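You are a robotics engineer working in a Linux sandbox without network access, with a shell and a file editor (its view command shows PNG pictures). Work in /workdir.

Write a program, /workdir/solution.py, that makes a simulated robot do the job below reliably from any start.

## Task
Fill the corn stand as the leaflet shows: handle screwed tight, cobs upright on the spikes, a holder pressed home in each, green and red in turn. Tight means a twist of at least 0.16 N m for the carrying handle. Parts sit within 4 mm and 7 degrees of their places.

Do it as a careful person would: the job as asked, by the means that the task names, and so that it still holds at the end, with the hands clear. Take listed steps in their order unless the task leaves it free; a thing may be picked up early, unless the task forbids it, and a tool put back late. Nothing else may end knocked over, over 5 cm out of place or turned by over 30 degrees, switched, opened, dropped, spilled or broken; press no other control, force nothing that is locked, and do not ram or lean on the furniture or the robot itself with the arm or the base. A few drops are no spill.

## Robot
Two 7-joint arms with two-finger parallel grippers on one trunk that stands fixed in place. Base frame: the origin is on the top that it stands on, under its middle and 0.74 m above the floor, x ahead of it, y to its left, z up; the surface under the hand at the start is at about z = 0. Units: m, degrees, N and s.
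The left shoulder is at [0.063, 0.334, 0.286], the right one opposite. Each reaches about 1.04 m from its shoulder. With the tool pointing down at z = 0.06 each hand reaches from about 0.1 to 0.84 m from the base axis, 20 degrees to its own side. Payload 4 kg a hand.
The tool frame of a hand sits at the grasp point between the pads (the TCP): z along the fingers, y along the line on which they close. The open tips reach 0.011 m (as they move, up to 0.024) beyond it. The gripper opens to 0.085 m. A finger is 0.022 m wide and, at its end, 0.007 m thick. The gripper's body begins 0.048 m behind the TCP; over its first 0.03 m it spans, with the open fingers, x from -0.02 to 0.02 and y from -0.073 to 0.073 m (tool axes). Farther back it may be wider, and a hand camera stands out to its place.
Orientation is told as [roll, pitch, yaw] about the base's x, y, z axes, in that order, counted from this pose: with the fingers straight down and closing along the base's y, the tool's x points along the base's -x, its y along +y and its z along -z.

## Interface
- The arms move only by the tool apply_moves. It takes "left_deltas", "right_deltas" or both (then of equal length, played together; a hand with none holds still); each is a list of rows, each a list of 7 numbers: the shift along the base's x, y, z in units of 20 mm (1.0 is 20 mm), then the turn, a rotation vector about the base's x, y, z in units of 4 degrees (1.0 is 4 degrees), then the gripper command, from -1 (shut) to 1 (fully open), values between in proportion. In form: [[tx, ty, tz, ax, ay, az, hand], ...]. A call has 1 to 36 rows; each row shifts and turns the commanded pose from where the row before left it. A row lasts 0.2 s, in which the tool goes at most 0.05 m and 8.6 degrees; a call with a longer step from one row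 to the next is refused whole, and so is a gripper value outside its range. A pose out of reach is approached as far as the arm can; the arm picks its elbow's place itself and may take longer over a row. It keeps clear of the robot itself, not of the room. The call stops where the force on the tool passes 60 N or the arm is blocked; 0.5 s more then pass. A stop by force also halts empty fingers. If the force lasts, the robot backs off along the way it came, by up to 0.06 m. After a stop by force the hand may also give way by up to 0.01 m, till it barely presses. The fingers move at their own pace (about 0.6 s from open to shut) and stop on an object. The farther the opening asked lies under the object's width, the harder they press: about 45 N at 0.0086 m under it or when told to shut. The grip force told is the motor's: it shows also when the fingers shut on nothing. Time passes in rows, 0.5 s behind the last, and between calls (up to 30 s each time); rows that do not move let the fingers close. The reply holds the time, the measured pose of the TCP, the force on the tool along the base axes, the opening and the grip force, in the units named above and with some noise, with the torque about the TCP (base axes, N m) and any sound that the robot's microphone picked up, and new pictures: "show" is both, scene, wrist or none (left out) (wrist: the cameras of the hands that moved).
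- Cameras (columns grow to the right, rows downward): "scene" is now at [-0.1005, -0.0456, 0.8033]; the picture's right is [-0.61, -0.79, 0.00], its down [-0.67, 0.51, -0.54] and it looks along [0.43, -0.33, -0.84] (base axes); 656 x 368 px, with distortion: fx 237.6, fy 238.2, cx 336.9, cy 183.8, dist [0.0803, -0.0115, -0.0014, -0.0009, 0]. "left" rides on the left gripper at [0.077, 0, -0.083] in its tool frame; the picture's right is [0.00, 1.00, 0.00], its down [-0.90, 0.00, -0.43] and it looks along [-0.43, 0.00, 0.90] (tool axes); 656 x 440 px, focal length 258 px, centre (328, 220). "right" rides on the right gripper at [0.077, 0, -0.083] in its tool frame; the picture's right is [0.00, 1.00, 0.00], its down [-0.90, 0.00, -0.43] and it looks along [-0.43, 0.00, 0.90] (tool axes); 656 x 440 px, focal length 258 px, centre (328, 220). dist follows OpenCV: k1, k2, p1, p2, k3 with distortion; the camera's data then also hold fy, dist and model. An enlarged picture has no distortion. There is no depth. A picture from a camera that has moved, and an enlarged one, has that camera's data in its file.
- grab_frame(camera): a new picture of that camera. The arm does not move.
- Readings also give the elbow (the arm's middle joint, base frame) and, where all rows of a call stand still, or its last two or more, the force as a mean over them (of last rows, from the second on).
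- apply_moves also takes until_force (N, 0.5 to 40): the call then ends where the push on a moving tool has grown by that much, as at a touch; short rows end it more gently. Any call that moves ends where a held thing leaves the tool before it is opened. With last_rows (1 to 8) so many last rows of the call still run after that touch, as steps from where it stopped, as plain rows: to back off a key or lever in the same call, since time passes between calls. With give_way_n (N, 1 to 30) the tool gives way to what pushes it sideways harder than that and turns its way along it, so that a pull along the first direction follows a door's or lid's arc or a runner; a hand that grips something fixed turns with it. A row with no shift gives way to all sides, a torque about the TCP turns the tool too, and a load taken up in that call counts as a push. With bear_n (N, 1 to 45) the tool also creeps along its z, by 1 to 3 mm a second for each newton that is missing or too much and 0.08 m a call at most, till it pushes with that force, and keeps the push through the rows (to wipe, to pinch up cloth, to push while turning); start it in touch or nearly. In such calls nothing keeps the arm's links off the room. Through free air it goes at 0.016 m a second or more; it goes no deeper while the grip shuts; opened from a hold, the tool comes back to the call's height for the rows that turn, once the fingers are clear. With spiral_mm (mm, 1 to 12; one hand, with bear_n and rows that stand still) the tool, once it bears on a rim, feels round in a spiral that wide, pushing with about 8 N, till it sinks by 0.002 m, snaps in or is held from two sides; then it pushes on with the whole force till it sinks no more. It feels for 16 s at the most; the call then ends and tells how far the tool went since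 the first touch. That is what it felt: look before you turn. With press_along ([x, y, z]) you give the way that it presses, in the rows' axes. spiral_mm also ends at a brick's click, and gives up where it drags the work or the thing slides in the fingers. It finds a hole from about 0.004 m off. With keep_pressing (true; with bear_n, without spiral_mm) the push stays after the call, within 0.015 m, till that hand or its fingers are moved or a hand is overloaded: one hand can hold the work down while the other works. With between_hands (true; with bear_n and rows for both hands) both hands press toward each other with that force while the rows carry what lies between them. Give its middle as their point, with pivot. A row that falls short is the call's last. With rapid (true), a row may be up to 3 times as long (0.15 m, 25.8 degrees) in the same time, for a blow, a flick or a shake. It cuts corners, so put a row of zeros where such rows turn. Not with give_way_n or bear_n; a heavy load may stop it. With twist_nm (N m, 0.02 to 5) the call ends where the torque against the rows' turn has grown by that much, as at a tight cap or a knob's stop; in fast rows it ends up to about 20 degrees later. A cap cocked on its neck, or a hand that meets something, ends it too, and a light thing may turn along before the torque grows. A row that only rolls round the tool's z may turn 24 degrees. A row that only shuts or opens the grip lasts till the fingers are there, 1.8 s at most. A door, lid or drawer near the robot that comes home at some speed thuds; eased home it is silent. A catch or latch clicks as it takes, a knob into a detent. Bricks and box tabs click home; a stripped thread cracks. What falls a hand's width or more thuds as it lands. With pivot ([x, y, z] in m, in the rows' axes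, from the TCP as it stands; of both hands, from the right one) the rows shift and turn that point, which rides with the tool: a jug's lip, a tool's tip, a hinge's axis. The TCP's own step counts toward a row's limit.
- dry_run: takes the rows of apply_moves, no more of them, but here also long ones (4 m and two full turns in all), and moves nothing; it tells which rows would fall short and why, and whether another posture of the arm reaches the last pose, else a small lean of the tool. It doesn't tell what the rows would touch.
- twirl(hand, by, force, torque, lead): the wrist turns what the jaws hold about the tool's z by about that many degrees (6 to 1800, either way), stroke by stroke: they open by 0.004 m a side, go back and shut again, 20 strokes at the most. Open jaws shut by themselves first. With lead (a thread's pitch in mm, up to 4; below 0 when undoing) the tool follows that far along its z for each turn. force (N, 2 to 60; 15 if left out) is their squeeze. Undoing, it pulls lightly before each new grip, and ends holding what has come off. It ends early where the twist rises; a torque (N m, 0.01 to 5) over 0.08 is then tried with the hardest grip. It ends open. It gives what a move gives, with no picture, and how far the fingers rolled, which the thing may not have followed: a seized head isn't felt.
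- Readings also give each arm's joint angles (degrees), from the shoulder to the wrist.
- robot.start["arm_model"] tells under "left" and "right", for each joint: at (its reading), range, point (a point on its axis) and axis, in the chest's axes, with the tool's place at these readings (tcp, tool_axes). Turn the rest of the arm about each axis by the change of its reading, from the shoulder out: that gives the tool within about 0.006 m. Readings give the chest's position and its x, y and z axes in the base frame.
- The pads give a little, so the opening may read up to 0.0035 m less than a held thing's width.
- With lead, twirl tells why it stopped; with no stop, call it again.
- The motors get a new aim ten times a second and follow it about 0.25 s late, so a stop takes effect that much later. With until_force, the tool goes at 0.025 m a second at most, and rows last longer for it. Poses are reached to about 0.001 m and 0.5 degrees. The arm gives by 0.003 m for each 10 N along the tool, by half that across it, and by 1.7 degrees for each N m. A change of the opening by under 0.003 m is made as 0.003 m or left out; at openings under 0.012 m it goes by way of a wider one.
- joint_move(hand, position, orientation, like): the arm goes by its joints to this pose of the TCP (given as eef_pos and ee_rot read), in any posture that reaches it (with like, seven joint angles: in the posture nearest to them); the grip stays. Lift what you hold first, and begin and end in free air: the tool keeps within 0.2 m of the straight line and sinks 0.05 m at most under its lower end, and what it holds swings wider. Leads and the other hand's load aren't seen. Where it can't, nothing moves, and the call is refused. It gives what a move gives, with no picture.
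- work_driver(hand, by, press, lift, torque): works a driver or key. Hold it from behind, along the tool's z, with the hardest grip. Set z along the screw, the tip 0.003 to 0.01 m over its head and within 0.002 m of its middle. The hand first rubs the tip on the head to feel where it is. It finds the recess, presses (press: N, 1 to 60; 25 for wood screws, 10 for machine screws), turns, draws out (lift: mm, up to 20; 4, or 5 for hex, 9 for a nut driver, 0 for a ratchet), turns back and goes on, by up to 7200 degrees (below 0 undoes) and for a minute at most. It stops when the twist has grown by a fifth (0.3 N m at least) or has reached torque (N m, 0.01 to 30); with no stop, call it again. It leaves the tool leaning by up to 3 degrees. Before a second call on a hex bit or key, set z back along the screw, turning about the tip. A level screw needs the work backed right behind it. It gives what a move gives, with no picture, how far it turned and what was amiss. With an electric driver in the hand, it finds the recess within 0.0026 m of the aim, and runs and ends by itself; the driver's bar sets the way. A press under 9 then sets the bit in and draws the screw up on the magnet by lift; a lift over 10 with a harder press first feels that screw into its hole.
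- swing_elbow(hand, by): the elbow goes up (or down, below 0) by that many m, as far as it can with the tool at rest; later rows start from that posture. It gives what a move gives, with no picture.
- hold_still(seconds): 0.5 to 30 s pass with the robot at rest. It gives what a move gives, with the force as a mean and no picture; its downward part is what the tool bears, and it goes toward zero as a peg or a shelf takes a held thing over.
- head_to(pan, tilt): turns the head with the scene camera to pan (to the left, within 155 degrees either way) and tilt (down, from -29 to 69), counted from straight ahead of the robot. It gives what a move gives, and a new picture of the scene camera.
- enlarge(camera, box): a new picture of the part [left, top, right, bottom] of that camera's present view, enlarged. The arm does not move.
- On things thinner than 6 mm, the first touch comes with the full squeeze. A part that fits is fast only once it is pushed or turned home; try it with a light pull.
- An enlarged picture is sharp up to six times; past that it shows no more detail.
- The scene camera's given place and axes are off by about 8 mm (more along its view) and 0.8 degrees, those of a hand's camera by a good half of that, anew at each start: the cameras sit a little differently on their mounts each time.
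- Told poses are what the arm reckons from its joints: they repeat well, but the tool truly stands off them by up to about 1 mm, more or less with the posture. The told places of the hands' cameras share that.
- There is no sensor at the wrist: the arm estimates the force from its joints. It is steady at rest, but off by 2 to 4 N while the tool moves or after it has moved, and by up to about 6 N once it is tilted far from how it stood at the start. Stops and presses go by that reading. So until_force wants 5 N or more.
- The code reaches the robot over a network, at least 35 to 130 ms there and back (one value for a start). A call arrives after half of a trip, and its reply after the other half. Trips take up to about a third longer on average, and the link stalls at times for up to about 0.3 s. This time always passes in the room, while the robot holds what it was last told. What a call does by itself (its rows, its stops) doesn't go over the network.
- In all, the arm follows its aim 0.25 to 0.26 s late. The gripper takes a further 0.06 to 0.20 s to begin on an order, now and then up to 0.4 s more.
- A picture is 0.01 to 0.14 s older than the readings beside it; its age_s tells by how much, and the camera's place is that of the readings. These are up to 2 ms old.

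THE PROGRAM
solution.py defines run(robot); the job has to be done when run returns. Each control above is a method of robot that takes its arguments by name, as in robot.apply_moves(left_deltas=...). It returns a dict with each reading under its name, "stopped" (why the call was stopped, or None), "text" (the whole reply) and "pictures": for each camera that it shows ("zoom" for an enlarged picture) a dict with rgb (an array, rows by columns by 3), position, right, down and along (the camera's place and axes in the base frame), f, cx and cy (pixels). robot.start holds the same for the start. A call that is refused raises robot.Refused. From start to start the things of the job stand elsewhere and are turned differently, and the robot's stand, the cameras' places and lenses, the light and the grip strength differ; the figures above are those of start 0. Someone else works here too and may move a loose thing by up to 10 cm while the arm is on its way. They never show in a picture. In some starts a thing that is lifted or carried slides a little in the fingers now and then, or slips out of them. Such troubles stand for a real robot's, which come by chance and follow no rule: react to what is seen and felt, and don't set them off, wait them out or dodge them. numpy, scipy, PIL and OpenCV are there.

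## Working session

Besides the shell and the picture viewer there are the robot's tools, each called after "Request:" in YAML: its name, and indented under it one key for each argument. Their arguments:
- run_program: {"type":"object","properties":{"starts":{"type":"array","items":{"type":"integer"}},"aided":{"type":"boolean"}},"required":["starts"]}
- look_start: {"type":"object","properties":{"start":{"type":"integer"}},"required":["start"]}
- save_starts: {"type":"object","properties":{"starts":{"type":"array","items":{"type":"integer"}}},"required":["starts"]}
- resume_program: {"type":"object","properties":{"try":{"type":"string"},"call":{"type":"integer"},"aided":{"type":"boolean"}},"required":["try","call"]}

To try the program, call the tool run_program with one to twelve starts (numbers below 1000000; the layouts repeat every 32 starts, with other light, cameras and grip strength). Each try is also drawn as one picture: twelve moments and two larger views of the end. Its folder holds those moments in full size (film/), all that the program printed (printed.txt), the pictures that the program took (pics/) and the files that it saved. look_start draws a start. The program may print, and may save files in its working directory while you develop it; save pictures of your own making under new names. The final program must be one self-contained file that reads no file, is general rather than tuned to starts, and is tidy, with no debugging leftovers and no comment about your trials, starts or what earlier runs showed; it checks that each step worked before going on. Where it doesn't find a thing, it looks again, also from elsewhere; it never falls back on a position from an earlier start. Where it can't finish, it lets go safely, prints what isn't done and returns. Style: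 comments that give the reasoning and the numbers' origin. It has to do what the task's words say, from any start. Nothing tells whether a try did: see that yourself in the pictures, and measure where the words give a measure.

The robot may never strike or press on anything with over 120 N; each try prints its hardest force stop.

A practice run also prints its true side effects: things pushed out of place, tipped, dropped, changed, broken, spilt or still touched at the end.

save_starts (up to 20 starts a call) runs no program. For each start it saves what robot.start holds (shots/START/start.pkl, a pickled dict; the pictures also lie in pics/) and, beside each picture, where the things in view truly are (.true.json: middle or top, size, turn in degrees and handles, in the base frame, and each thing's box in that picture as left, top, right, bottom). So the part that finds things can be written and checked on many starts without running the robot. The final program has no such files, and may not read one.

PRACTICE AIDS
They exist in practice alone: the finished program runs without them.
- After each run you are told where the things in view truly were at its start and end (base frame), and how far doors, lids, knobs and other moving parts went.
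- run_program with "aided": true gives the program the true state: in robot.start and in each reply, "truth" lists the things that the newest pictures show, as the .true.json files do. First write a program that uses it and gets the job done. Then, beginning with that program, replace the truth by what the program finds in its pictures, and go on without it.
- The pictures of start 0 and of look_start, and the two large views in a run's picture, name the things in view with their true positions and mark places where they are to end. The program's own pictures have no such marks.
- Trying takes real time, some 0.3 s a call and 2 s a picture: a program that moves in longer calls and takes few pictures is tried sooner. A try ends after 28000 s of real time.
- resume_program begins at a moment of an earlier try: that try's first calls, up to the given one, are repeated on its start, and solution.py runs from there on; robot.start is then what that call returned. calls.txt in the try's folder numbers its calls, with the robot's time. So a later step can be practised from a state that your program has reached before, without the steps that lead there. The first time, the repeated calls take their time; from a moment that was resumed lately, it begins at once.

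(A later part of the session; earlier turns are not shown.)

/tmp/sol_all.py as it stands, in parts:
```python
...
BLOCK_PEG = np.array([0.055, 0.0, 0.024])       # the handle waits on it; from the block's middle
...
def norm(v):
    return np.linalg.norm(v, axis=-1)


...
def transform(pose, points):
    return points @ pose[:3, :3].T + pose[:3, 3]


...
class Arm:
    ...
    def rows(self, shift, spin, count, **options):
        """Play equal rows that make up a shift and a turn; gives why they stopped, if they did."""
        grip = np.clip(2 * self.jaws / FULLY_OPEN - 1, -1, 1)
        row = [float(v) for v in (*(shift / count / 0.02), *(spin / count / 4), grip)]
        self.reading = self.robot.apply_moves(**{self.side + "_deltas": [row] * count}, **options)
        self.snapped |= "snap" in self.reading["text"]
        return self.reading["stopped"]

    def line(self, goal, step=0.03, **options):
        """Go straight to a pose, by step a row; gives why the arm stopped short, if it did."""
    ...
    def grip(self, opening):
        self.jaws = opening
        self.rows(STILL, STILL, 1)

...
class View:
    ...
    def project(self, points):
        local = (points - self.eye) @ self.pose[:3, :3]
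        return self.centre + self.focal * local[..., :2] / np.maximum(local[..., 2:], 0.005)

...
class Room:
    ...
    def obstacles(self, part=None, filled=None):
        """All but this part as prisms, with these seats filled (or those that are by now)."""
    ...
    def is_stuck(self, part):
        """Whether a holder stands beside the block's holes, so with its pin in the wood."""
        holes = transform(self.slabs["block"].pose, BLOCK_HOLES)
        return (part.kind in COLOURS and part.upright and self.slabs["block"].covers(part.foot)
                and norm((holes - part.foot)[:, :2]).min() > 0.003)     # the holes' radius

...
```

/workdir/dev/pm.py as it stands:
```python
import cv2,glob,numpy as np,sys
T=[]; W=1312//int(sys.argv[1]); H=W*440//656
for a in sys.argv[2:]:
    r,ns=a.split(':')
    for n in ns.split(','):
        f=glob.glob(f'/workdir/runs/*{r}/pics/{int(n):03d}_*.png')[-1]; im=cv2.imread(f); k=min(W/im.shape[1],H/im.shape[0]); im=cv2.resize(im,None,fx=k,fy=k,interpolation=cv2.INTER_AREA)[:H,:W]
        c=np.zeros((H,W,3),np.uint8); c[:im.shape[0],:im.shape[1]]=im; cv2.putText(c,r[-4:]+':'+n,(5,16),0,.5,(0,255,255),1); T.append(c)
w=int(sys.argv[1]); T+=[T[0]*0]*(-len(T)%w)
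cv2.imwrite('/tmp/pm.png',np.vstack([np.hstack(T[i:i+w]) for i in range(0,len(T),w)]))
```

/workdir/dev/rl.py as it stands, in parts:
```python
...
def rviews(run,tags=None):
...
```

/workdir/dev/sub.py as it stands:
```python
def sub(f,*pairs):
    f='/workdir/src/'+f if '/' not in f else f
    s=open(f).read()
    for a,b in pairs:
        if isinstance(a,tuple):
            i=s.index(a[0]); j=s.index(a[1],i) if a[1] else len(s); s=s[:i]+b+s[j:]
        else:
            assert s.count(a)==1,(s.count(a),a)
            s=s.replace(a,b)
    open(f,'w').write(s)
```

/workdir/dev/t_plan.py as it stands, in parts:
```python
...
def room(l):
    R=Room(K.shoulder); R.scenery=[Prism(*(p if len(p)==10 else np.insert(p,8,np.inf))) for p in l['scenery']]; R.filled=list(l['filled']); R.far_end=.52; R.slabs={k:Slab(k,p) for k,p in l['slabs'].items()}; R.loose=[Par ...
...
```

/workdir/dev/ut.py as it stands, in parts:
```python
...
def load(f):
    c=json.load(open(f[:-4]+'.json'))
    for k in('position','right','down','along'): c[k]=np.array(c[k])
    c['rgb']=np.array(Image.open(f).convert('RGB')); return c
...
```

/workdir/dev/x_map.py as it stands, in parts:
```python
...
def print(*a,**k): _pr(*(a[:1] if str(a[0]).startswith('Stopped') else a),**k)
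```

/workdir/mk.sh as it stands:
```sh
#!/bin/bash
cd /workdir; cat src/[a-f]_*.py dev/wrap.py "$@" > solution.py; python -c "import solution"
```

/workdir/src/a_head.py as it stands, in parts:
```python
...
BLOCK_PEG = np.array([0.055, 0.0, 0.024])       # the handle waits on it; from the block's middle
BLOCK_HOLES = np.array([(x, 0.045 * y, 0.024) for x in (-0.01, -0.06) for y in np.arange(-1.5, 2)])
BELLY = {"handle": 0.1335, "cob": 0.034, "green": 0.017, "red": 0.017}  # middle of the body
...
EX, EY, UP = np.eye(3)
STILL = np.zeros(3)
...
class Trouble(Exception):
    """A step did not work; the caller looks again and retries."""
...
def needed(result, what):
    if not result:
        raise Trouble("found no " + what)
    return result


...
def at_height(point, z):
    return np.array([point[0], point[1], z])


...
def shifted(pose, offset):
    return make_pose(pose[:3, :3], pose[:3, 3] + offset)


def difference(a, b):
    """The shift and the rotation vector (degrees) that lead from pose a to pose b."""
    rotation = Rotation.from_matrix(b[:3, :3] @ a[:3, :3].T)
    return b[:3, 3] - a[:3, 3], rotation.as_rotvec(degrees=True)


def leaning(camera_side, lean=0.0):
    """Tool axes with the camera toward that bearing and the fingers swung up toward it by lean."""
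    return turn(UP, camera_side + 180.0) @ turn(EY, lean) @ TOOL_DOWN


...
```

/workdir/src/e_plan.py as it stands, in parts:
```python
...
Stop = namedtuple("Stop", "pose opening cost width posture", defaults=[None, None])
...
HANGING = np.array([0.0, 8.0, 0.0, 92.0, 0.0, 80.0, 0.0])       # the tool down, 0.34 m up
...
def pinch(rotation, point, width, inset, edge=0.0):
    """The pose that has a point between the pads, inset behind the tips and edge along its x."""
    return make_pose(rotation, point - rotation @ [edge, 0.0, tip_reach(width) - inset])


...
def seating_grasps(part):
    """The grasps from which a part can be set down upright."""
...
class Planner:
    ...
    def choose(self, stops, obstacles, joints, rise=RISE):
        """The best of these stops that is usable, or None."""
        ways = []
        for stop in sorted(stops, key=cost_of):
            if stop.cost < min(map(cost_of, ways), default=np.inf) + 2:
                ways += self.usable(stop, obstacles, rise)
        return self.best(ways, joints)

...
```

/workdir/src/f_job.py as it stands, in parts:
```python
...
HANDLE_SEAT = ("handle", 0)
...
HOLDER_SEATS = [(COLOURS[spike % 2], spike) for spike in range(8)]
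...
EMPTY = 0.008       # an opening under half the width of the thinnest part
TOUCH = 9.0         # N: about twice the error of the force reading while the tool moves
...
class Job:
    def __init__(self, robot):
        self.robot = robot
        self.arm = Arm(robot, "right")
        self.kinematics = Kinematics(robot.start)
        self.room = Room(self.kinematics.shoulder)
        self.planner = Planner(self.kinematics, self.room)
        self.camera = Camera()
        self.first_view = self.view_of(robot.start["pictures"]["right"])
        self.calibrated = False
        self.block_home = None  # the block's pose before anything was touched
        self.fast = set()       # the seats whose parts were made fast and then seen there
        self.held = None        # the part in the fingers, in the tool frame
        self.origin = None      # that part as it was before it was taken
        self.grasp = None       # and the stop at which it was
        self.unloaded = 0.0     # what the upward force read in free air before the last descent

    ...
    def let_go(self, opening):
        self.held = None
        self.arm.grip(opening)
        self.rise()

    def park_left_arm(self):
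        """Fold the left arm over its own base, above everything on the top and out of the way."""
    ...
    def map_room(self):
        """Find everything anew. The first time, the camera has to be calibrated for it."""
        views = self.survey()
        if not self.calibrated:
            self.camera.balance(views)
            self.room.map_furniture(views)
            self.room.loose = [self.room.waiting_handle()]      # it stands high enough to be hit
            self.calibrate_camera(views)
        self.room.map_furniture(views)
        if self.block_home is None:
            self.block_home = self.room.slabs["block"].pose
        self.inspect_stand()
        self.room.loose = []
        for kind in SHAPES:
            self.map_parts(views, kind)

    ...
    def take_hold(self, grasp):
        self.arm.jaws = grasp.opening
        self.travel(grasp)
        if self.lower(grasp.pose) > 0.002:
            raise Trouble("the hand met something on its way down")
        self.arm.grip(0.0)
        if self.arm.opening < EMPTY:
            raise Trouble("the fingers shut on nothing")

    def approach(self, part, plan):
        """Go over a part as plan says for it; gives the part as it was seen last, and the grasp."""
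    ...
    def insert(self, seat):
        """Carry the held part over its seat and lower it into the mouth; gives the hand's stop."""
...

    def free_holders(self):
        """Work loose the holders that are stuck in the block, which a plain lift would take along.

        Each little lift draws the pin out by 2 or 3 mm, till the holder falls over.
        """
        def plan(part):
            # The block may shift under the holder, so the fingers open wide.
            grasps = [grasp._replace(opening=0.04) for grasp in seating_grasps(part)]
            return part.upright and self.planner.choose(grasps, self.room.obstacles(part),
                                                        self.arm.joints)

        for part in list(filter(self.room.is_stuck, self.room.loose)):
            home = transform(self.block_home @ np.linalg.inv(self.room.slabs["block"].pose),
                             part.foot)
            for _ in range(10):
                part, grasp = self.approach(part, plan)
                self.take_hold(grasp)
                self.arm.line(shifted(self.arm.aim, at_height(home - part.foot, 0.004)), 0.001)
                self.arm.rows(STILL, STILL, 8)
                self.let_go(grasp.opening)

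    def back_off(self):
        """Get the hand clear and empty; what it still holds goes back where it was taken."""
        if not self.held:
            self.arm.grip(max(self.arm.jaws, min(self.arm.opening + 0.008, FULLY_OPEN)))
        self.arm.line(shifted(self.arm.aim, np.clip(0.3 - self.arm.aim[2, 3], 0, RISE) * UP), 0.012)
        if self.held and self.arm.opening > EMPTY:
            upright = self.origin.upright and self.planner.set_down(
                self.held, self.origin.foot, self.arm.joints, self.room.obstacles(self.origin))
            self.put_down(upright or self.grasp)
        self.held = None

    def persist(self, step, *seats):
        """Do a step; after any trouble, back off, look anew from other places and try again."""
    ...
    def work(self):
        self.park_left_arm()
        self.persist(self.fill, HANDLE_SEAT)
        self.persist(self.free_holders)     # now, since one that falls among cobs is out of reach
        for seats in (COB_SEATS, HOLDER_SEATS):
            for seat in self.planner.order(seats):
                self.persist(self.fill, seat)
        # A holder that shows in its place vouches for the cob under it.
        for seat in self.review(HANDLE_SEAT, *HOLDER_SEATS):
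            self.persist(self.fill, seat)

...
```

```bash
cd /workdir; cat runs/047_start{1,18}/log.txt | grep -e PUT -e GOT -e 'roll_free' -e '>shift' | cut -c1-90 | head -40; for s in 3011 1027 35; do echo $s; grep -e ' look_again green' runs/047_start$s/log.txt | grep -v fit | sed 's/.*-> green(\[//; s/\].*//' | tr '\n' '|'; done
```

```text
   117 PUT green([  157.9 -1138.5    10.8] [ 0.989 -0.087 -0.122] m0.00)
   222  >shift green([  160.  -1138.8    10.8] [ 0.993  0.008 -0.122] m0.74)
   388  roll_free green([  159.8 -1138.9    11.1] [ 0.952 -0.123 -0.281] m0.65) -> None
   540  roll_free green([  159.6 -1135.2    10.8] [ 0.984 -0.128 -0.122] m0.74) -> None
   540  >shift green([  165.6 -1129.4    10.8] [ 0.896 -0.426 -0.122] m0.76)
   668 GOT green([  75.7 -849.4   10.8] [ 0.914  0.386 -0.122] m0.77)
   693 PUT green([  236.1 -1138.5    10.8] [-0.989 -0.087 -0.122] m0.00)
   932  roll_free green([  232.9 -1138.2    10.8] [-0.992 -0.03  -0.122] m0.69) -> None
  1060  roll_free green([  229.7 -1134.3    10.8] [-0.973 -0.195 -0.122] m0.71) -> None
  1060  >shift green([  224.3 -1121.3    10.8] [-0.841 -0.527 -0.122] m0.74)
  1132 GOT green([ 129.6 -838.7   10.8] [-0.844 -0.522 -0.122] m0.77)
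  1158 PUT green([  196.9 -1138.5    10.8] [ 0.989 -0.087 -0.122] m0.00)
  1385  roll_free green([  198.1 -1138.5    10.8] [ 0.993 -0.003 -0.122] m0.73) -> None
  1521  roll_free green([  198.1 -1138.8    10.8] [ 0.993  0.003 -0.122] m0.75) -> None
  1656  roll_free green([  198.3 -1137.2    10.8] [ 0.992 -0.03  -0.122] m0.73) -> None
  1787  roll_free green([  197.9 -1132.9    10.8] [ 0.964 -0.237 -0.122] m0.74) -> None
  1918  roll_free green([  199.4 -1134.9    10.8] [ 0.979 -0.163 -0.122] m0.74) -> None
  2191  roll_free green([  198.6 -1135.4    10.8] [ 0.984 -0.13  -0.122] m0.74) -> None
  2365  roll_free green([  199.5 -1135.9    10.8] [ 0.989 -0.082 -0.122] m0.73) -> None
  2542  roll_free green([  199.5 -1137.2    10.8] [ 0.991 -0.049 -0.122] m0.75) -> None
  2542  >shift green([  199.5 -1139.2    10.8] [ 0.992  0.033 -0.122] m0.74)
  2683  roll_free green([  200.2 -1138.6    11.1] [ 0.952 -0.124 -0.281] m0.63) -> None
  2832  roll_free green([  200.6 -1135.9    10.8] [ 0.984 -0.128 -0.122] m0.74) -> None
  2967  roll_free green([  205.5 -1137.1    10.8] [ 0.99  -0.068 -0.122] m0.75) -> None
  3080  roll_free green([  210.2 -1132.5    10.8] [ 0.95  -0.287 -0.122] m0.74) -> None
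  3195  roll_free green([  209.1 -1138.8    10.8] [ 0.992 -0.014 -0.122] m0.75) -> None
  3364  roll_free green([  211.6 -1131.8    10.8] [ 0.956 -0.266 -0.122] m0.76) -> None
  3364  >shift green([  219.  -1119.5    10.8] [ 0.805 -0.581 -0.122] m0.79)
  3496  !roll_free Trouble('found no grasp')
  3556  !roll_free Trouble('found no grasp')
  3637  !roll_free Trouble('found no grasp')
  3740  !roll_free Trouble('found no grasp')
  3922  !roll_free Trouble('found no grasp')
    82 PUT green([ 353.8 -938.5   10.8] [-0.989 -0.087 -0.122] m0.00)
   211  roll_free green([ 351.5 -937.3   10.8] [-0.991 -0.046 -0.122] m0.80) -> None
   305  roll_free green([ 351.  -934.7   10.8] [-0.978 -0.171 -0.122] m0.80) -> None
   397  roll_free green([ 352.5 -937.1   10.8] [-0.99  -0.068 -0.122] m0.79) -> None
   492  roll_free green([ 350.  -932.9   10.8] [-0.964 -0.237 -0.122] m0.79) -> None
   492  >shift green([ 343.9 -928.4   10.8] [-0.889 -0.441 -0.122] m0.80)
   590  >shift green([ 108.8 -830.5   10.8] [-0.775 -0.62  -0.122] m0.78)
3011
 296.6 -739.9   24. | 294.1 -737.2   24. | 281.  -731.8   35.4|1027
 297.1 -739.6   24. | 291.2 -736.5   24. | 290.  -734.6   31.2| 290.1 -734.1   31.2| 296.4 -739.4   31.2| 299.7 -746.9   31.2| 299.4 -747.6   31.2| 300.1 -748.6   31.2| 298.4 -749.2   31.2| 299.5 -748.1   31.2| 299.2 -748.1   31.2|35
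 297.5 -739.8   24. | 316.9 -743.2   28.2| 316.5 -742.8   28.2| 324.5 -739.3   28.2|
```

```bash
cd /workdir; a=""; for s in 3011 1027 35; do L=$(ls runs/047_start$s/pics | grep right.png | cut -d_ -f1 | sort -n); a="$a 047_start$s:$(echo "$L" | sed -n 5p),$(echo "$L" | tail -4 | head -1)"; done; python dev/pm.py 2 $a; grep -c GOT runs/047_start18/log.txt; sed -n '/^  3364  >shift/,$p' runs/047_start1/log.txt | grep -e put_down -e '!' | head -4 | cut -c1-140
```

```text
3
  3452   put_down Stop([  72.2 -874.9   23.4] z[ 0.84  0.1  -0.53] cam6 op46 c0.4) -> None
  3473  !pick Rethink("the green part can't be taken as planned")
  3473 !fetch Rethink("the green part can't be taken as planned")
  3496  !pick Rethink("the green part can't be taken as planned")
```

View /tmp/pm.png

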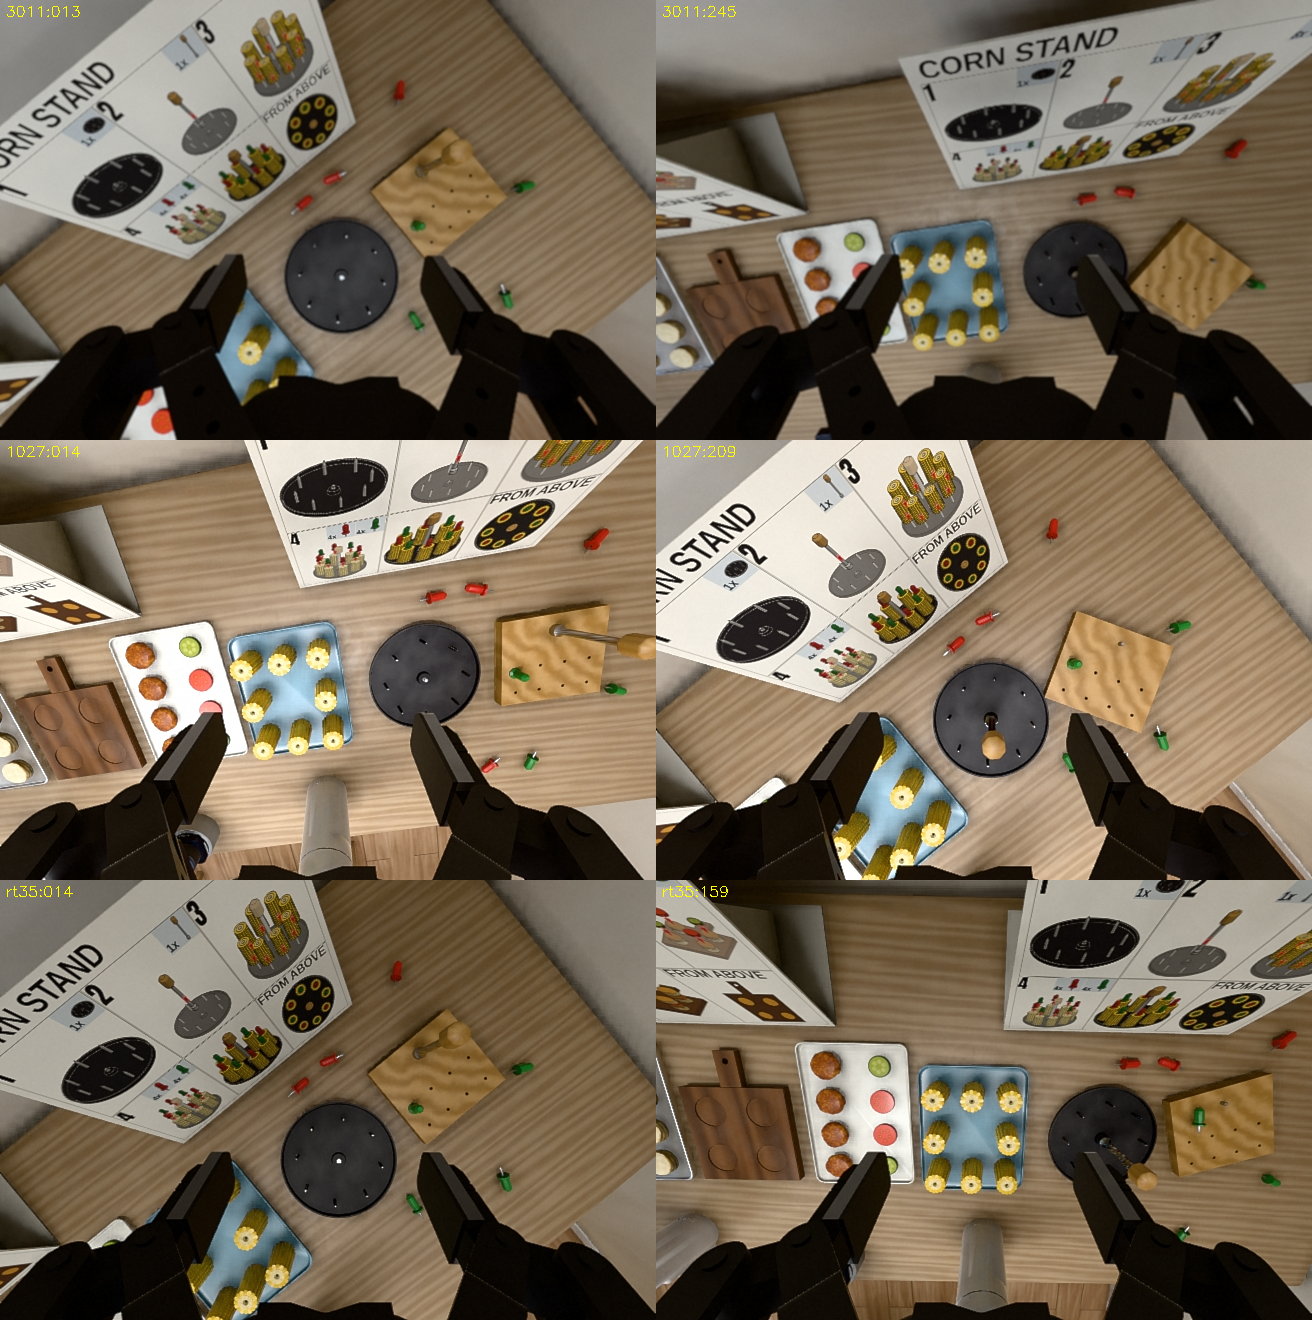

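```bash
cd /workdir; python - <<'E'
import sys; sys.path.insert(0,'dev')
from rl import *
for s in (3011,1027,35):
    L=pickle.load(open(f'runs/047_start{s}/log.pkl','rb')); o=[]
    for l in L:
        T=[t for t in l['truth'] or [] if 'green corn' in t['name'] and norm(np.array(t['centre'])[:2]-[.297,-.739])<.09]
        if T:
            e=(*((np.array(T[0]['centre'])-[.297,-.739,.033])*1000).round().astype(int).tolist(),T[0]['tilt'])
            if not o or o[-1]!=e: o.append(e)
    print(s,o)
print({t['name'] for l in L for t in l['truth'] or []})
E
tail -22 runs/047_start1027/log.txt | grep -e green -e block | cut -c1-150; cat dev/x_pull.py | head -5; ls dev/x_*; python - <<'E'
import sys; sys.path.insert(0,'/workdir/dev')
from rl import *
T=[]
for v in list(rviews('047_start35',['survey']))[-6:]:
    p=v.project(transform(v.room.slabs['block'].pose,BLOCK_PEG)).astype(int)
    if 20<p[0]<636 and 20<p[1]<420: T.append(cv2.resize(v.rgb[p[1]-20:p[1]+20,p[0]-20:p[0]+20,::-1],None,fx=6,fy=6,interpolation=cv2.INTER_CUBIC))
cv2.imwrite('/tmp/a.png',np.hstack(T))
E
```

```text
3011 [(0, 0, 0, 0), (-3, 3, 3, 3), (-15, 8, 11, 3)]
1027 [(0, 0, 0, 0), (-7, 4, 3, 3), (-7, 5, 7, 4), (0, -2, 11, 5), (2, -7, 0, 0), (3, -8, 0, 0), (1, -9, 0, 0), (2, -7, 0, 0), (2, -8, 0, 0)]
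35 [(0, 0, 0, 0), (20, -4, 3, 5), (31, -1, 11, 2), (65, -1, 1, 97)]
{'tomato slice', 'red corn holder', 'carrying handle', 'green corn holder', 'biscuit base', 'corn cob', 'pickle slice', 'blue dish', 'corn stand', 'small sheet pan'}
   444       block([ 243.5 -788.9] -60.0 m0.81)
   444       green([ 223.7 -940.8   10.8] [-0.436 -0.892 -0.122] m0.80)
   444       green([ 136.8 -624.2   10.8] [ 0.981 -0.149 -0.122] m0.77)
   444       green([ 298.1 -746.5   24. ] [0. 0. 1.] m0.75)
   444       green([  85.  -791.8   10.8] [-0.958  0.258 -0.122] m0.74)
import os
def _run(robot):
    J=Job(robot); A=J.arm; z3=np.zeros(3); k=int(os.getcwd().split('start')[-1])//32
    t=[t for t in robot.start['truth'] if 'holder' in t['name'] and t['tilt']<20][0]; c=np.array(t['centre'])
    def tr():
dev/x_blk.py
dev/x_drop.py
dev/x_inj.py
dev/x_jm.py
dev/x_map.py
dev/x_pull.py
dev/x_r.py
dev/x_res.py
dev/x_stud.py
dev/x_wall.py
dev/x_wall2.py
dev/x_wedge.py
```

View /tmp/a.png

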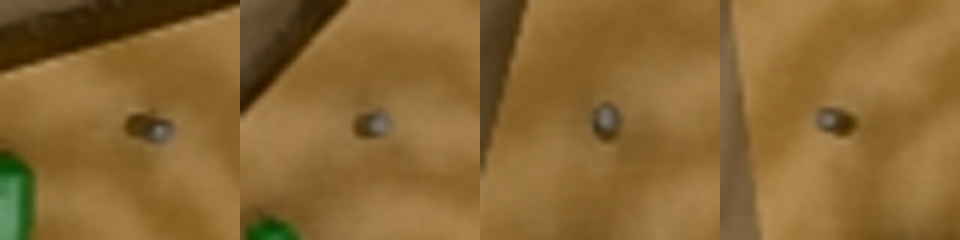

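```bash
cd /workdir; python - <<'E'
import sys; sys.path.insert(0,'dev')
from sub import sub
sub('f_job.py',
('''        if self.block_home is None:
            self.block_home = self.room.slabs["block"].pose
''',''),
('''        self.block_home = None  # the block's pose before anything was touched
''',''),
('''        if self.arm.opening < EMPTY:
            raise Trouble("the fingers shut on nothing")''','''        if self.arm.opening < grasp.width / 2:
            raise Trouble("the fingers shut on nothing")'''),
(('''    def free_holders(self):''','''    def back_off(self):'''),'''    def free_holders(self, home):
        """Work loose the holders that are stuck in the block, which a plain lift would take along.

        Each little lift draws the pin out by about 3 mm, and leads the block toward its home.
        """
        def plan(part):
            # The block may shift under the holder, so the fingers open wide.
            grasps = [grasp._replace(opening=0.04) for grasp in seating_grasps(part)]
            return part.upright and self.planner.choose(grasps, self.room.obstacles(part),
                                                        self.arm.joints)

        for _ in HOLDER_SEATS:
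            part = next(filter(self.room.is_stuck, self.room.loose), None)
            if not part:
                return
            place = transform(home @ np.linalg.inv(self.room.slabs["block"].pose), part.foot)
            for _ in range(5):
                part, grasp = self.approach(part, plan)
                self.take_hold(grasp)
                self.arm.line(shifted(self.arm.aim, at_height(place - part.foot, 0.004)), 0.001)
                self.arm.rows(STILL, STILL, 8)
                self.let_go(grasp.opening)
            self.map_room()
        raise Trouble("a holder doesn't come out of the block")

    def return_block(self, home):
        """If the block has left its home, slide it back by the peg on which the handle waited."""
        for _ in range(3):
            block = self.room.slabs["block"].pose
            shift, spin = difference(block, home)
            if norm(shift) < 0.025 and norm(spin) < 15:     # half of what the task allows
                return
            tips = transform(block, BLOCK_PEG) + 0.003 * UP
            grasps = [Stop(pinch(leaning(side), tips, PEG_WIDTH, 0.0), 0.025, 0.0, PEG_WIDTH)
                      for side in range(0, 360, 30)]
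            grasp = needed(self.planner.choose(grasps, self.room.obstacles(), HANGING), "grasp")
            self.arm.grip(grasp.opening)
            self.take_hold(grasp)
            self.arm.line(home @ np.linalg.inv(block) @ self.arm.aim, 0.001, until_force=2 * TOUCH)
            self.let_go(grasp.opening)
            self.map_room()
        raise Trouble("the block doesn't go back to its place")

'''),
('''        self.persist(self.free_holders)     # now, since one that falls among cobs is out of reach
''','''        # A stuck holder is freed now, since one that falls among the cobs is out of reach.
        home = self.room.slabs["block"].pose
        self.persist(lambda: self.free_holders(home))
        self.persist(lambda: self.return_block(home))
'''))
sub('a_head.py',('''BLOCK_HOLES =''','''PEG_WIDTH = 0.006
BLOCK_HOLES ='''))
E
cat > dev/x_blk.py <<'E'
def _work(J):
    J.park_left_arm(); J.persist(J.fill,HANDLE_SEAT); home=J.room.slabs['block'].pose
    def p():
        s,w=difference(home,J.room.slabs['block'].pose); print('block',(s*1000).round(),w.round(), [p for p in J.room.loose if J.room.is_stuck(p)])
    J.persist(lambda:J.free_holders(home)); p(); lg=J.let_go; J.let_go=lambda o:(print('peg',J.arm.opening),lg(o)); J.persist(lambda:J.return_block(home)); p()
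Job.work=_work
E
./mk.sh dev/x_blk.py
```

```text
(no output)
```

Request:
run_program:
  starts: [3011,1027,35,67,3]
  aided: true

```text
start 3011: the program ran to its end; ended at 4442 s after 1970 calls; force stops 0; side effects: none; picture: runs/048_start3011/film.png
truly, at the start (base frame, m): corn stand middle [0.31, -0.57, 0.02], turned -90.0 degrees; corn cob middle [0.238, -0.237, 0.038], turned -90.0 degrees; corn cob middle [0.238, -0.305, 0.038], turned -50.0 degrees; corn cob middle [0.238, -0.373, 0.038], turned -10.0 degrees; corn cob middle [0.32, -0.237, 0.038], turned 30.0 degrees; corn cob middle [0.32, -0.373, 0.038], turned 70.0 degrees; corn cob middle [0.402, -0.237, 0.038], turned 110.0 degrees; corn cob middle [0.402, -0.305, 0.038], turned 150.0 degrees; corn cob middle [0.402, -0.373, 0.038], turned -170.0 degrees; carrying handle middle [0.37, -0.81, 0.101], turned 90.0 degrees; green corn holder middle [0.146, -0.626, 0.01], turned -60.0 degrees; green corn holder middle [0.222, -0.948, 0.01], turned -62.0 degrees; green corn holder middle [0.079, -0.79, 0.01], turned -143.0 degrees; green corn holder middle [0.297, -0.739, 0.033], turned 130.0 degrees; red corn holder middle [0.465, -0.597, 0.01], turned -34.0 degrees; red corn holder middle [0.082, -0.704, 0.01], turned -172.0 degrees
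truly, at the end (base frame, m): corn stand middle [0.312, -0.568, 0.02], turned -90.0 degrees; corn cob middle [0.238, -0.237, 0.038], turned -90.0 degrees; corn cob middle [0.238, -0.305, 0.038], turned -50.0 degrees; corn cob middle [0.238, -0.373, 0.038], turned -10.0 degrees; corn cob middle [0.32, -0.237, 0.038], turned 30.0 degrees; corn cob middle [0.32, -0.373, 0.038], turned 70.0 degrees; corn cob middle [0.402, -0.237, 0.038], turned 110.0 degrees; corn cob middle [0.402, -0.305, 0.038], turned 150.0 degrees; corn cob middle [0.402, -0.373, 0.038], turned -170.0 degrees; carrying handle middle [0.312, -0.568, 0.093], turned 68.0 degrees; green corn holder middle [0.146, -0.626, 0.01], turned -60.0 degrees; green corn holder middle [0.222, -0.948, 0.01], turned -62.0 degrees; green corn holder middle [0.079, -0.79, 0.01], turned -143.0 degrees; green corn holder middle [0.329, -0.724, 0.033], turned 99.0 degrees; red corn holder middle [0.465, -0.597, 0.01], turned -34.0 degrees; red corn holder middle [0.082, -0.704, 0.01], turned -172.0 degrees
Trouble: the green part is not where it was seen
Trouble: the green part is not where it was seen
block [-63.  19.   0.] [  0.   0. -45.] []
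peg 0.0078
peg 0.0078
peg 0.0078
Trouble: the block doesn't go back to its place
peg 0.0078
peg 0.0078
peg 0.0078
Trouble: the block doesn't go back to its place
peg 0.0078
peg 0.0078
peg 0.0078
Trouble: the block doesn't go back to its place
peg 0.0078
peg 0.0078
peg 0.0078
Trouble: the block doesn't go back to its place
peg 0.0078
peg 0.0078
peg 0.0078
Trouble: the block doesn't go back to its place
peg 0.0078
peg 0.0078
peg 0.0078
Trouble: the block doesn't go back to its place
peg 0.0078
peg 0.0078
peg 0.0078
Trouble: the block doesn't go back to its place
peg 0.0078
peg 0.0078
peg 0.0078
Trouble: the block doesn't go back to its place
peg 0.0078
peg 0.0078
peg 0.0078
Trouble: the block doesn't go back to its place
peg 0.0078
peg 0.0078
peg 0.0078
Trouble: the block doesn't go back to its place
Stopped, as a step has failed ten times. Not done: cob part on spike 1, cob part on spike 2, cob part on spike 3, cob part on spike 4, cob part on spike 5, cob part on spike 6, cob part on spike 7, cob part on spike 8, green part on spike 1, red part on spike 2, green part on spike 3, red part on spike 4, green part on spike 5, red part on spike 6, green part on spike 7, red part on spike 8
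t 4442 cpu 656 pics 775

start 1027: the program ran to its end; ended at 3134 s after 1456 calls; force stops 0; side effects: none; picture: runs/048_start1027/film.png
truly, at the start (base frame, m): corn stand middle [0.31, -0.57, 0.02], turned -90.0 degrees; corn cob middle [0.238, -0.237, 0.038], turned -90.0 degrees; corn cob middle [0.238, -0.305, 0.038], turned -50.0 degrees; corn cob middle [0.238, -0.373, 0.038], turned -10.0 degrees; corn cob middle [0.32, -0.237, 0.038], turned 30.0 degrees; corn cob middle [0.32, -0.373, 0.038], turned 70.0 degrees; corn cob middle [0.402, -0.237, 0.038], turned 110.0 degrees; corn cob middle [0.402, -0.305, 0.038], turned 150.0 degrees; corn cob middle [0.402, -0.373, 0.038], turned -170.0 degrees; carrying handle middle [0.37, -0.81, 0.101], turned 90.0 degrees; green corn holder middle [0.146, -0.626, 0.01], turned -60.0 degrees; green corn holder middle [0.222, -0.948, 0.01], turned -62.0 degrees; green corn holder middle [0.079, -0.79, 0.01], turned -143.0 degrees; green corn holder middle [0.297, -0.739, 0.033], turned 130.0 degrees; red corn holder middle [0.465, -0.597, 0.01], turned -34.0 degrees; red corn holder middle [0.082, -0.704, 0.01], turned -172.0 degrees
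truly, at the end (base frame, m): corn stand middle [0.312, -0.564, 0.02], turned -90.0 degrees; corn cob middle [0.238, -0.237, 0.038], turned -90.0 degrees; corn cob middle [0.238, -0.305, 0.038], turned -50.0 degrees; corn cob middle [0.238, -0.373, 0.038], turned -10.0 degrees; corn cob middle [0.32, -0.237, 0.038], turned 30.0 degrees; corn cob middle [0.32, -0.373, 0.038], turned 70.0 degrees; corn cob middle [0.402, -0.237, 0.038], turned 110.0 degrees; corn cob middle [0.402, -0.305, 0.038], turned 150.0 degrees; corn cob middle [0.402, -0.373, 0.038], turned -170.0 degrees; carrying handle middle [0.312, -0.564, 0.093], turned 149.0 degrees; green corn holder middle [0.146, -0.626, 0.01], turned -60.0 degrees; green corn holder middle [0.222, -0.948, 0.01], turned -62.0 degrees; green corn holder middle [0.079, -0.79, 0.01], turned -143.0 degrees; green corn holder middle [0.324, -0.679, 0.026], turned -86.0 degrees; red corn holder middle [0.465, -0.597, 0.01], turned -34.0 degrees; red corn holder middle [0.082, -0.704, 0.01], turned -172.0 degrees
Trouble: the green part is not where it was seen
block [-66.  18.   0.] [  0.   0. -50.] []
peg 0.0076
peg 0.0076
peg 0.0076
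Trouble: the block doesn't go back to its place
peg 0.0076
peg 0.0076
peg 0.0076
Trouble: the block doesn't go back to its place
peg 0.0076
peg 0.0076
peg 0.0076
Trouble: the block doesn't go back to its place
peg 0.0076
peg 0.0076
peg 0.0076
Trouble: the block doesn't go back to its place
peg 0.0076
peg 0.0076
peg 0.0076
Trouble: the block doesn't go back to its place
peg 0.0076
peg 0.0076
peg 0.0076
Trouble: the block doesn't go back to its place
peg 0.0076
peg 0.0076
peg 0.0076
Trouble: the block doesn't go back to its place
peg 0.0076
peg 0.0076
peg 0.0076
Trouble: the block doesn't go back to its place
peg 0.0076
peg 0.0076
peg 0.0076
Trouble: the block doesn't go back to its place
peg 0.0076
peg 0.0076
peg 0.0076
Trouble: the block doesn't go back to its place
Stopped, as a step has failed ten times. Not done: cob part on spike 1, cob part on spike 2, cob part on spike 3, cob part on spike 4, cob part on spike 5, cob part on spike 6, cob part on spike 7, cob part on spike 8, green part on spike 1, red part on spike 2, green part on spike 3, red part on spike 4, green part on spike 5, red part on spike 6, green part on spike 7, red part on spike 8
t 3134 cpu 489 pics 536

start 35: the program ran to its end; ended at 413 s after 163 calls; force stops 0; side effects: none; picture: runs/048_start35/film.png
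truly, at the start (base frame, m): corn stand middle [0.31, -0.57, 0.02], turned -90.0 degrees; corn cob middle [0.238, -0.237, 0.038], turned -90.0 degrees; corn cob middle [0.238, -0.305, 0.038], turned -50.0 degrees; corn cob middle [0.238, -0.373, 0.038], turned -10.0 degrees; corn cob middle [0.32, -0.237, 0.038], turned 30.0 degrees; corn cob middle [0.32, -0.373, 0.038], turned 70.0 degrees; corn cob middle [0.402, -0.237, 0.038], turned 110.0 degrees; corn cob middle [0.402, -0.305, 0.038], turned 150.0 degrees; corn cob middle [0.402, -0.373, 0.038], turned -170.0 degrees; carrying handle middle [0.37, -0.81, 0.101], turned 90.0 degrees; green corn holder middle [0.146, -0.626, 0.01], turned -60.0 degrees; green corn holder middle [0.222, -0.948, 0.01], turned -62.0 degrees; green corn holder middle [0.079, -0.79, 0.01], turned -143.0 degrees; green corn holder middle [0.297, -0.739, 0.033], turned 130.0 degrees; red corn holder middle [0.465, -0.597, 0.01], turned -34.0 degrees; red corn holder middle [0.082, -0.704, 0.01], turned -172.0 degrees
truly, at the end (base frame, m): corn stand middle [0.311, -0.57, 0.02], turned -90.0 degrees; corn cob middle [0.238, -0.237, 0.038], turned -90.0 degrees; corn cob middle [0.238, -0.305, 0.038], turned -50.0 degrees; corn cob middle [0.238, -0.373, 0.038], turned -10.0 degrees; corn cob middle [0.32, -0.237, 0.038], turned 30.0 degrees; corn cob middle [0.32, -0.373, 0.038], turned 70.0 degrees; corn cob middle [0.402, -0.237, 0.038], turned 110.0 degrees; corn cob middle [0.402, -0.305, 0.038], turned 150.0 degrees; corn cob middle [0.402, -0.373, 0.038], turned -170.0 degrees; carrying handle middle [0.311, -0.57, 0.093], turned 69.0 degrees; green corn holder middle [0.146, -0.626, 0.01], turned -60.0 degrees;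 green corn holder middle [0.222, -0.948, 0.01], turned -62.0 degrees; green corn holder middle [0.079, -0.79, 0.01], turned -143.0 degrees; green corn holder middle [0.362, -0.751, 0.034], turned -169.0 degrees; red corn holder middle [0.465, -0.597, 0.01], turned -34.0 degrees; red corn holder middle [0.082, -0.704, 0.01], turned -172.0 degrees
Trouble: the green part is not where it was seen
Trouble: the green part is not where it was seen
block [-10.  -1.   0.] [ 0.  0. -9.] []
block [-10.  -1.   0.] [ 0.  0. -9.] []
Done: the handle is tight, and all cobs and holders show in their places.
t 413 cpu 36 pics 53

start 67: the program ran to its end; ended at 501 s after 217 calls; force stops 0; side effects: none; picture: runs/048_start67/film.png
truly, at the start (base frame, m): corn stand middle [0.31, -0.57, 0.02], turned -90.0 degrees; corn cob middle [0.238, -0.237, 0.038], turned -90.0 degrees; corn cob middle [0.238, -0.305, 0.038], turned -50.0 degrees; corn cob middle [0.238, -0.373, 0.038], turned -10.0 degrees; corn cob middle [0.32, -0.237, 0.038], turned 30.0 degrees; corn cob middle [0.32, -0.373, 0.038], turned 70.0 degrees; corn cob middle [0.402, -0.237, 0.038], turned 110.0 degrees; corn cob middle [0.402, -0.305, 0.038], turned 150.0 degrees; corn cob middle [0.402, -0.373, 0.038], turned -170.0 degrees; carrying handle middle [0.37, -0.81, 0.101], turned 90.0 degrees; green corn holder middle [0.146, -0.626, 0.01], turned -60.0 degrees; green corn holder middle [0.222, -0.948, 0.01], turned -62.0 degrees; green corn holder middle [0.079, -0.79, 0.01], turned -143.0 degrees; green corn holder middle [0.297, -0.739, 0.033], turned 130.0 degrees; red corn holder middle [0.465, -0.597, 0.01], turned -34.0 degrees; red corn holder middle [0.082, -0.704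, 0.01], turned -172.0 degrees
truly, at the end (base frame, m): corn stand middle [0.31, -0.57, 0.02], turned -90.0 degrees; corn cob middle [0.238, -0.237, 0.038], turned -90.0 degrees; corn cob middle [0.238, -0.305, 0.038], turned -50.0 degrees; corn cob middle [0.238, -0.373, 0.038], turned -10.0 degrees; corn cob middle [0.32, -0.237, 0.038], turned 30.0 degrees; corn cob middle [0.32, -0.373, 0.038], turned 70.0 degrees; corn cob middle [0.402, -0.237, 0.038], turned 110.0 degrees; corn cob middle [0.402, -0.305, 0.038], turned 150.0 degrees; corn cob middle [0.402, -0.373, 0.038], turned -170.0 degrees; carrying handle middle [0.31, -0.57, 0.093], turned 153.0 degrees; green corn holder middle [0.146, -0.626, 0.01], turned -60.0 degrees; green corn holder middle [0.222, -0.948, 0.01], turned -62.0 degrees; green corn holder middle [0.079, -0.79, 0.01], turned -143.0 degrees; green corn holder middle [0.251, -0.763, 0.034], turned 120.0 degrees; red corn holder middle [0.465, -0.597, 0.01], turned -34.0 degrees; red corn holder middle [0.082, -0.704, 0.01], turned -172.0 degrees
Trouble: the green part is not where it was seen
Trouble: the green part is not where it was seen
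Trouble: the green part is not where it was seen
block [-5. -1.  0.] [ 0.  0. -4.] []
block [-5. -1.  0.] [ 0.  0. -4.] []
Done: the handle is tight, and all cobs and holders show in their places.
t 501 cpu 50 pics 72

start 3: the program ran to its end; ended at 381 s after 149 calls; force stops 0; side effects: none; picture: runs/048_start3/film.png
truly, at the start (base frame, m): corn stand middle [0.31, -0.57, 0.02], turned -90.0 degrees; corn cob middle [0.238, -0.237, 0.038], turned -90.0 degrees; corn cob middle [0.238, -0.305, 0.038], turned -50.0 degrees; corn cob middle [0.238, -0.373, 0.038], turned -10.0 degrees; corn cob middle [0.32, -0.237, 0.038], turned 30.0 degrees; corn cob middle [0.32, -0.373, 0.038], turned 70.0 degrees; corn cob middle [0.402, -0.237, 0.038], turned 110.0 degrees; corn cob middle [0.402, -0.305, 0.038], turned 150.0 degrees; corn cob middle [0.402, -0.373, 0.038], turned -170.0 degrees; carrying handle middle [0.37, -0.81, 0.101], turned 90.0 degrees; green corn holder middle [0.146, -0.626, 0.01], turned -60.0 degrees; green corn holder middle [0.222, -0.948, 0.01], turned -62.0 degrees; green corn holder middle [0.079, -0.79, 0.01], turned -143.0 degrees; green corn holder middle [0.297, -0.739, 0.033], turned 130.0 degrees; red corn holder middle [0.465, -0.597, 0.01], turned -34.0 degrees; red corn holder middle [0.082, -0.704, 0.01], turned -172.0 degrees
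truly, at the end (base frame, m): corn stand middle [0.309, -0.57, 0.02], turned -90.0 degrees; corn cob middle [0.238, -0.237, 0.038], turned -90.0 degrees; corn cob middle [0.238, -0.305, 0.038], turned -50.0 degrees; corn cob middle [0.238, -0.373, 0.038], turned -10.0 degrees; corn cob middle [0.32, -0.237, 0.038], turned 30.0 degrees; corn cob middle [0.32, -0.373, 0.038], turned 70.0 degrees; corn cob middle [0.402, -0.237, 0.038], turned 110.0 degrees; corn cob middle [0.402, -0.305, 0.038], turned 150.0 degrees; corn cob middle [0.402, -0.373, 0.038], turned -170.0 degrees; carrying handle middle [0.309, -0.57, 0.093], turned 63.0 degrees; green corn holder middle [0.146, -0.626, 0.01], turned -60.0 degrees; green corn holder middle [0.079, -0.79, 0.01], turned -143.0 degrees; red corn holder middle [0.465, -0.597, 0.01], turned -34.0 degrees; red corn holder middle [0.082, -0.704, 0.01], turned -172.0 degrees; red corn holder middle [0.512, -0.879, 0.01], turned -103.0 degrees; red corn holder middle [0.465, -0.683, 0.01], turned 125.0 degrees
Trouble: the green part is not where it was seen
Trouble: the green part is not where it was seen
block [-1.  1.  0.] [ 0.  0. -0.] []
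block [-1.  1.  0.] [ 0.  0. -0.] []
Done: the handle is tight, and all cobs and holders show in their places.
t 381 cpu 31 pics 47
```

```bash
cd /workdir && ls runs | tail -12 && grep -n "block(" runs/048_start3011/log.txt | head -20; tail -5 runs/048_start3011/printed.txt; wc -l src/*.py
```

```text
045_start18
046_start18
047_start1
047_start1027
047_start18
047_start3011
047_start35
048_start1027
048_start3
048_start3011
048_start35
048_start67
53:    92       block([ 313.5 -810.5] 0.0 m0.79)
175:   370       block([ 240.7 -790.9] -47.0 m0.81)
263:   493       block([ 250.6 -791.1] -45.0 m0.81)
324:   583       block([ 316.5 -792.2] -22.5 m0.81)
384:   659       block([ 316.4 -791.6] -22.0 m0.79)
451:   745       block([ 315.9 -791. ] -21.5 m0.81)
523:   823       block([ 315.5 -791.2] -22.0 m0.80)
577:   890       block([ 315.5 -791.2] -21.5 m0.80)
645:   985       block([ 316.1 -791. ] -21.5 m0.79)
714:  1073       block([ 314.9 -791.5] -21.5 m0.79)
800:  1183       block([ 315.2 -791.5] -21.5 m0.80)
875:  1291       block([ 315.8 -790.9] -21.0 m0.79)
950:  1407       block([ 315.9 -790.5] -21.0 m0.79)
1032:  1532       block([ 316.4 -790.6] -20.5 m0.80)
1088:  1598       block([ 315.9 -790.5] -20.5 m0.80)
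1148:  1701       block([ 316.4 -790.6] -21.0 m0.80)
1208:  1804       block([ 316.2 -791.1] -21.0 m0.80)
1261:  1897       block([ 316.4 -791.6] -21.0 m0.80)
1331:  2003       block([ 316.3 -791.1] -20.5 m0.80)
1412:  2161       block([ 315.9 -790.5] -20.5 m0.80)
peg 0.0078
peg 0.0078
Trouble: the block doesn't go back to its place
Stopped, as a step has failed ten times. Not done: cob part on spike 1, cob part on spike 2, cob part on spike 3, cob part on spike 4, cob part on spike 5, cob part on spike 6, cob part on spike 7, cob part on spike 8, green part on spike 1, red part on spike 2, green part on spike 3, red part on spike 4, green part on spike 5, red part on spike 6, green part on spike 7, red part on spike 8
t 4442 cpu 656 pics 775
   292 src/a_head.py
   219 src/b_arm.py
   255 src/c_camera.py
   403 src/d_room.py
   376 src/e_plan.py
   581 src/f_job.py
  2126 total
```

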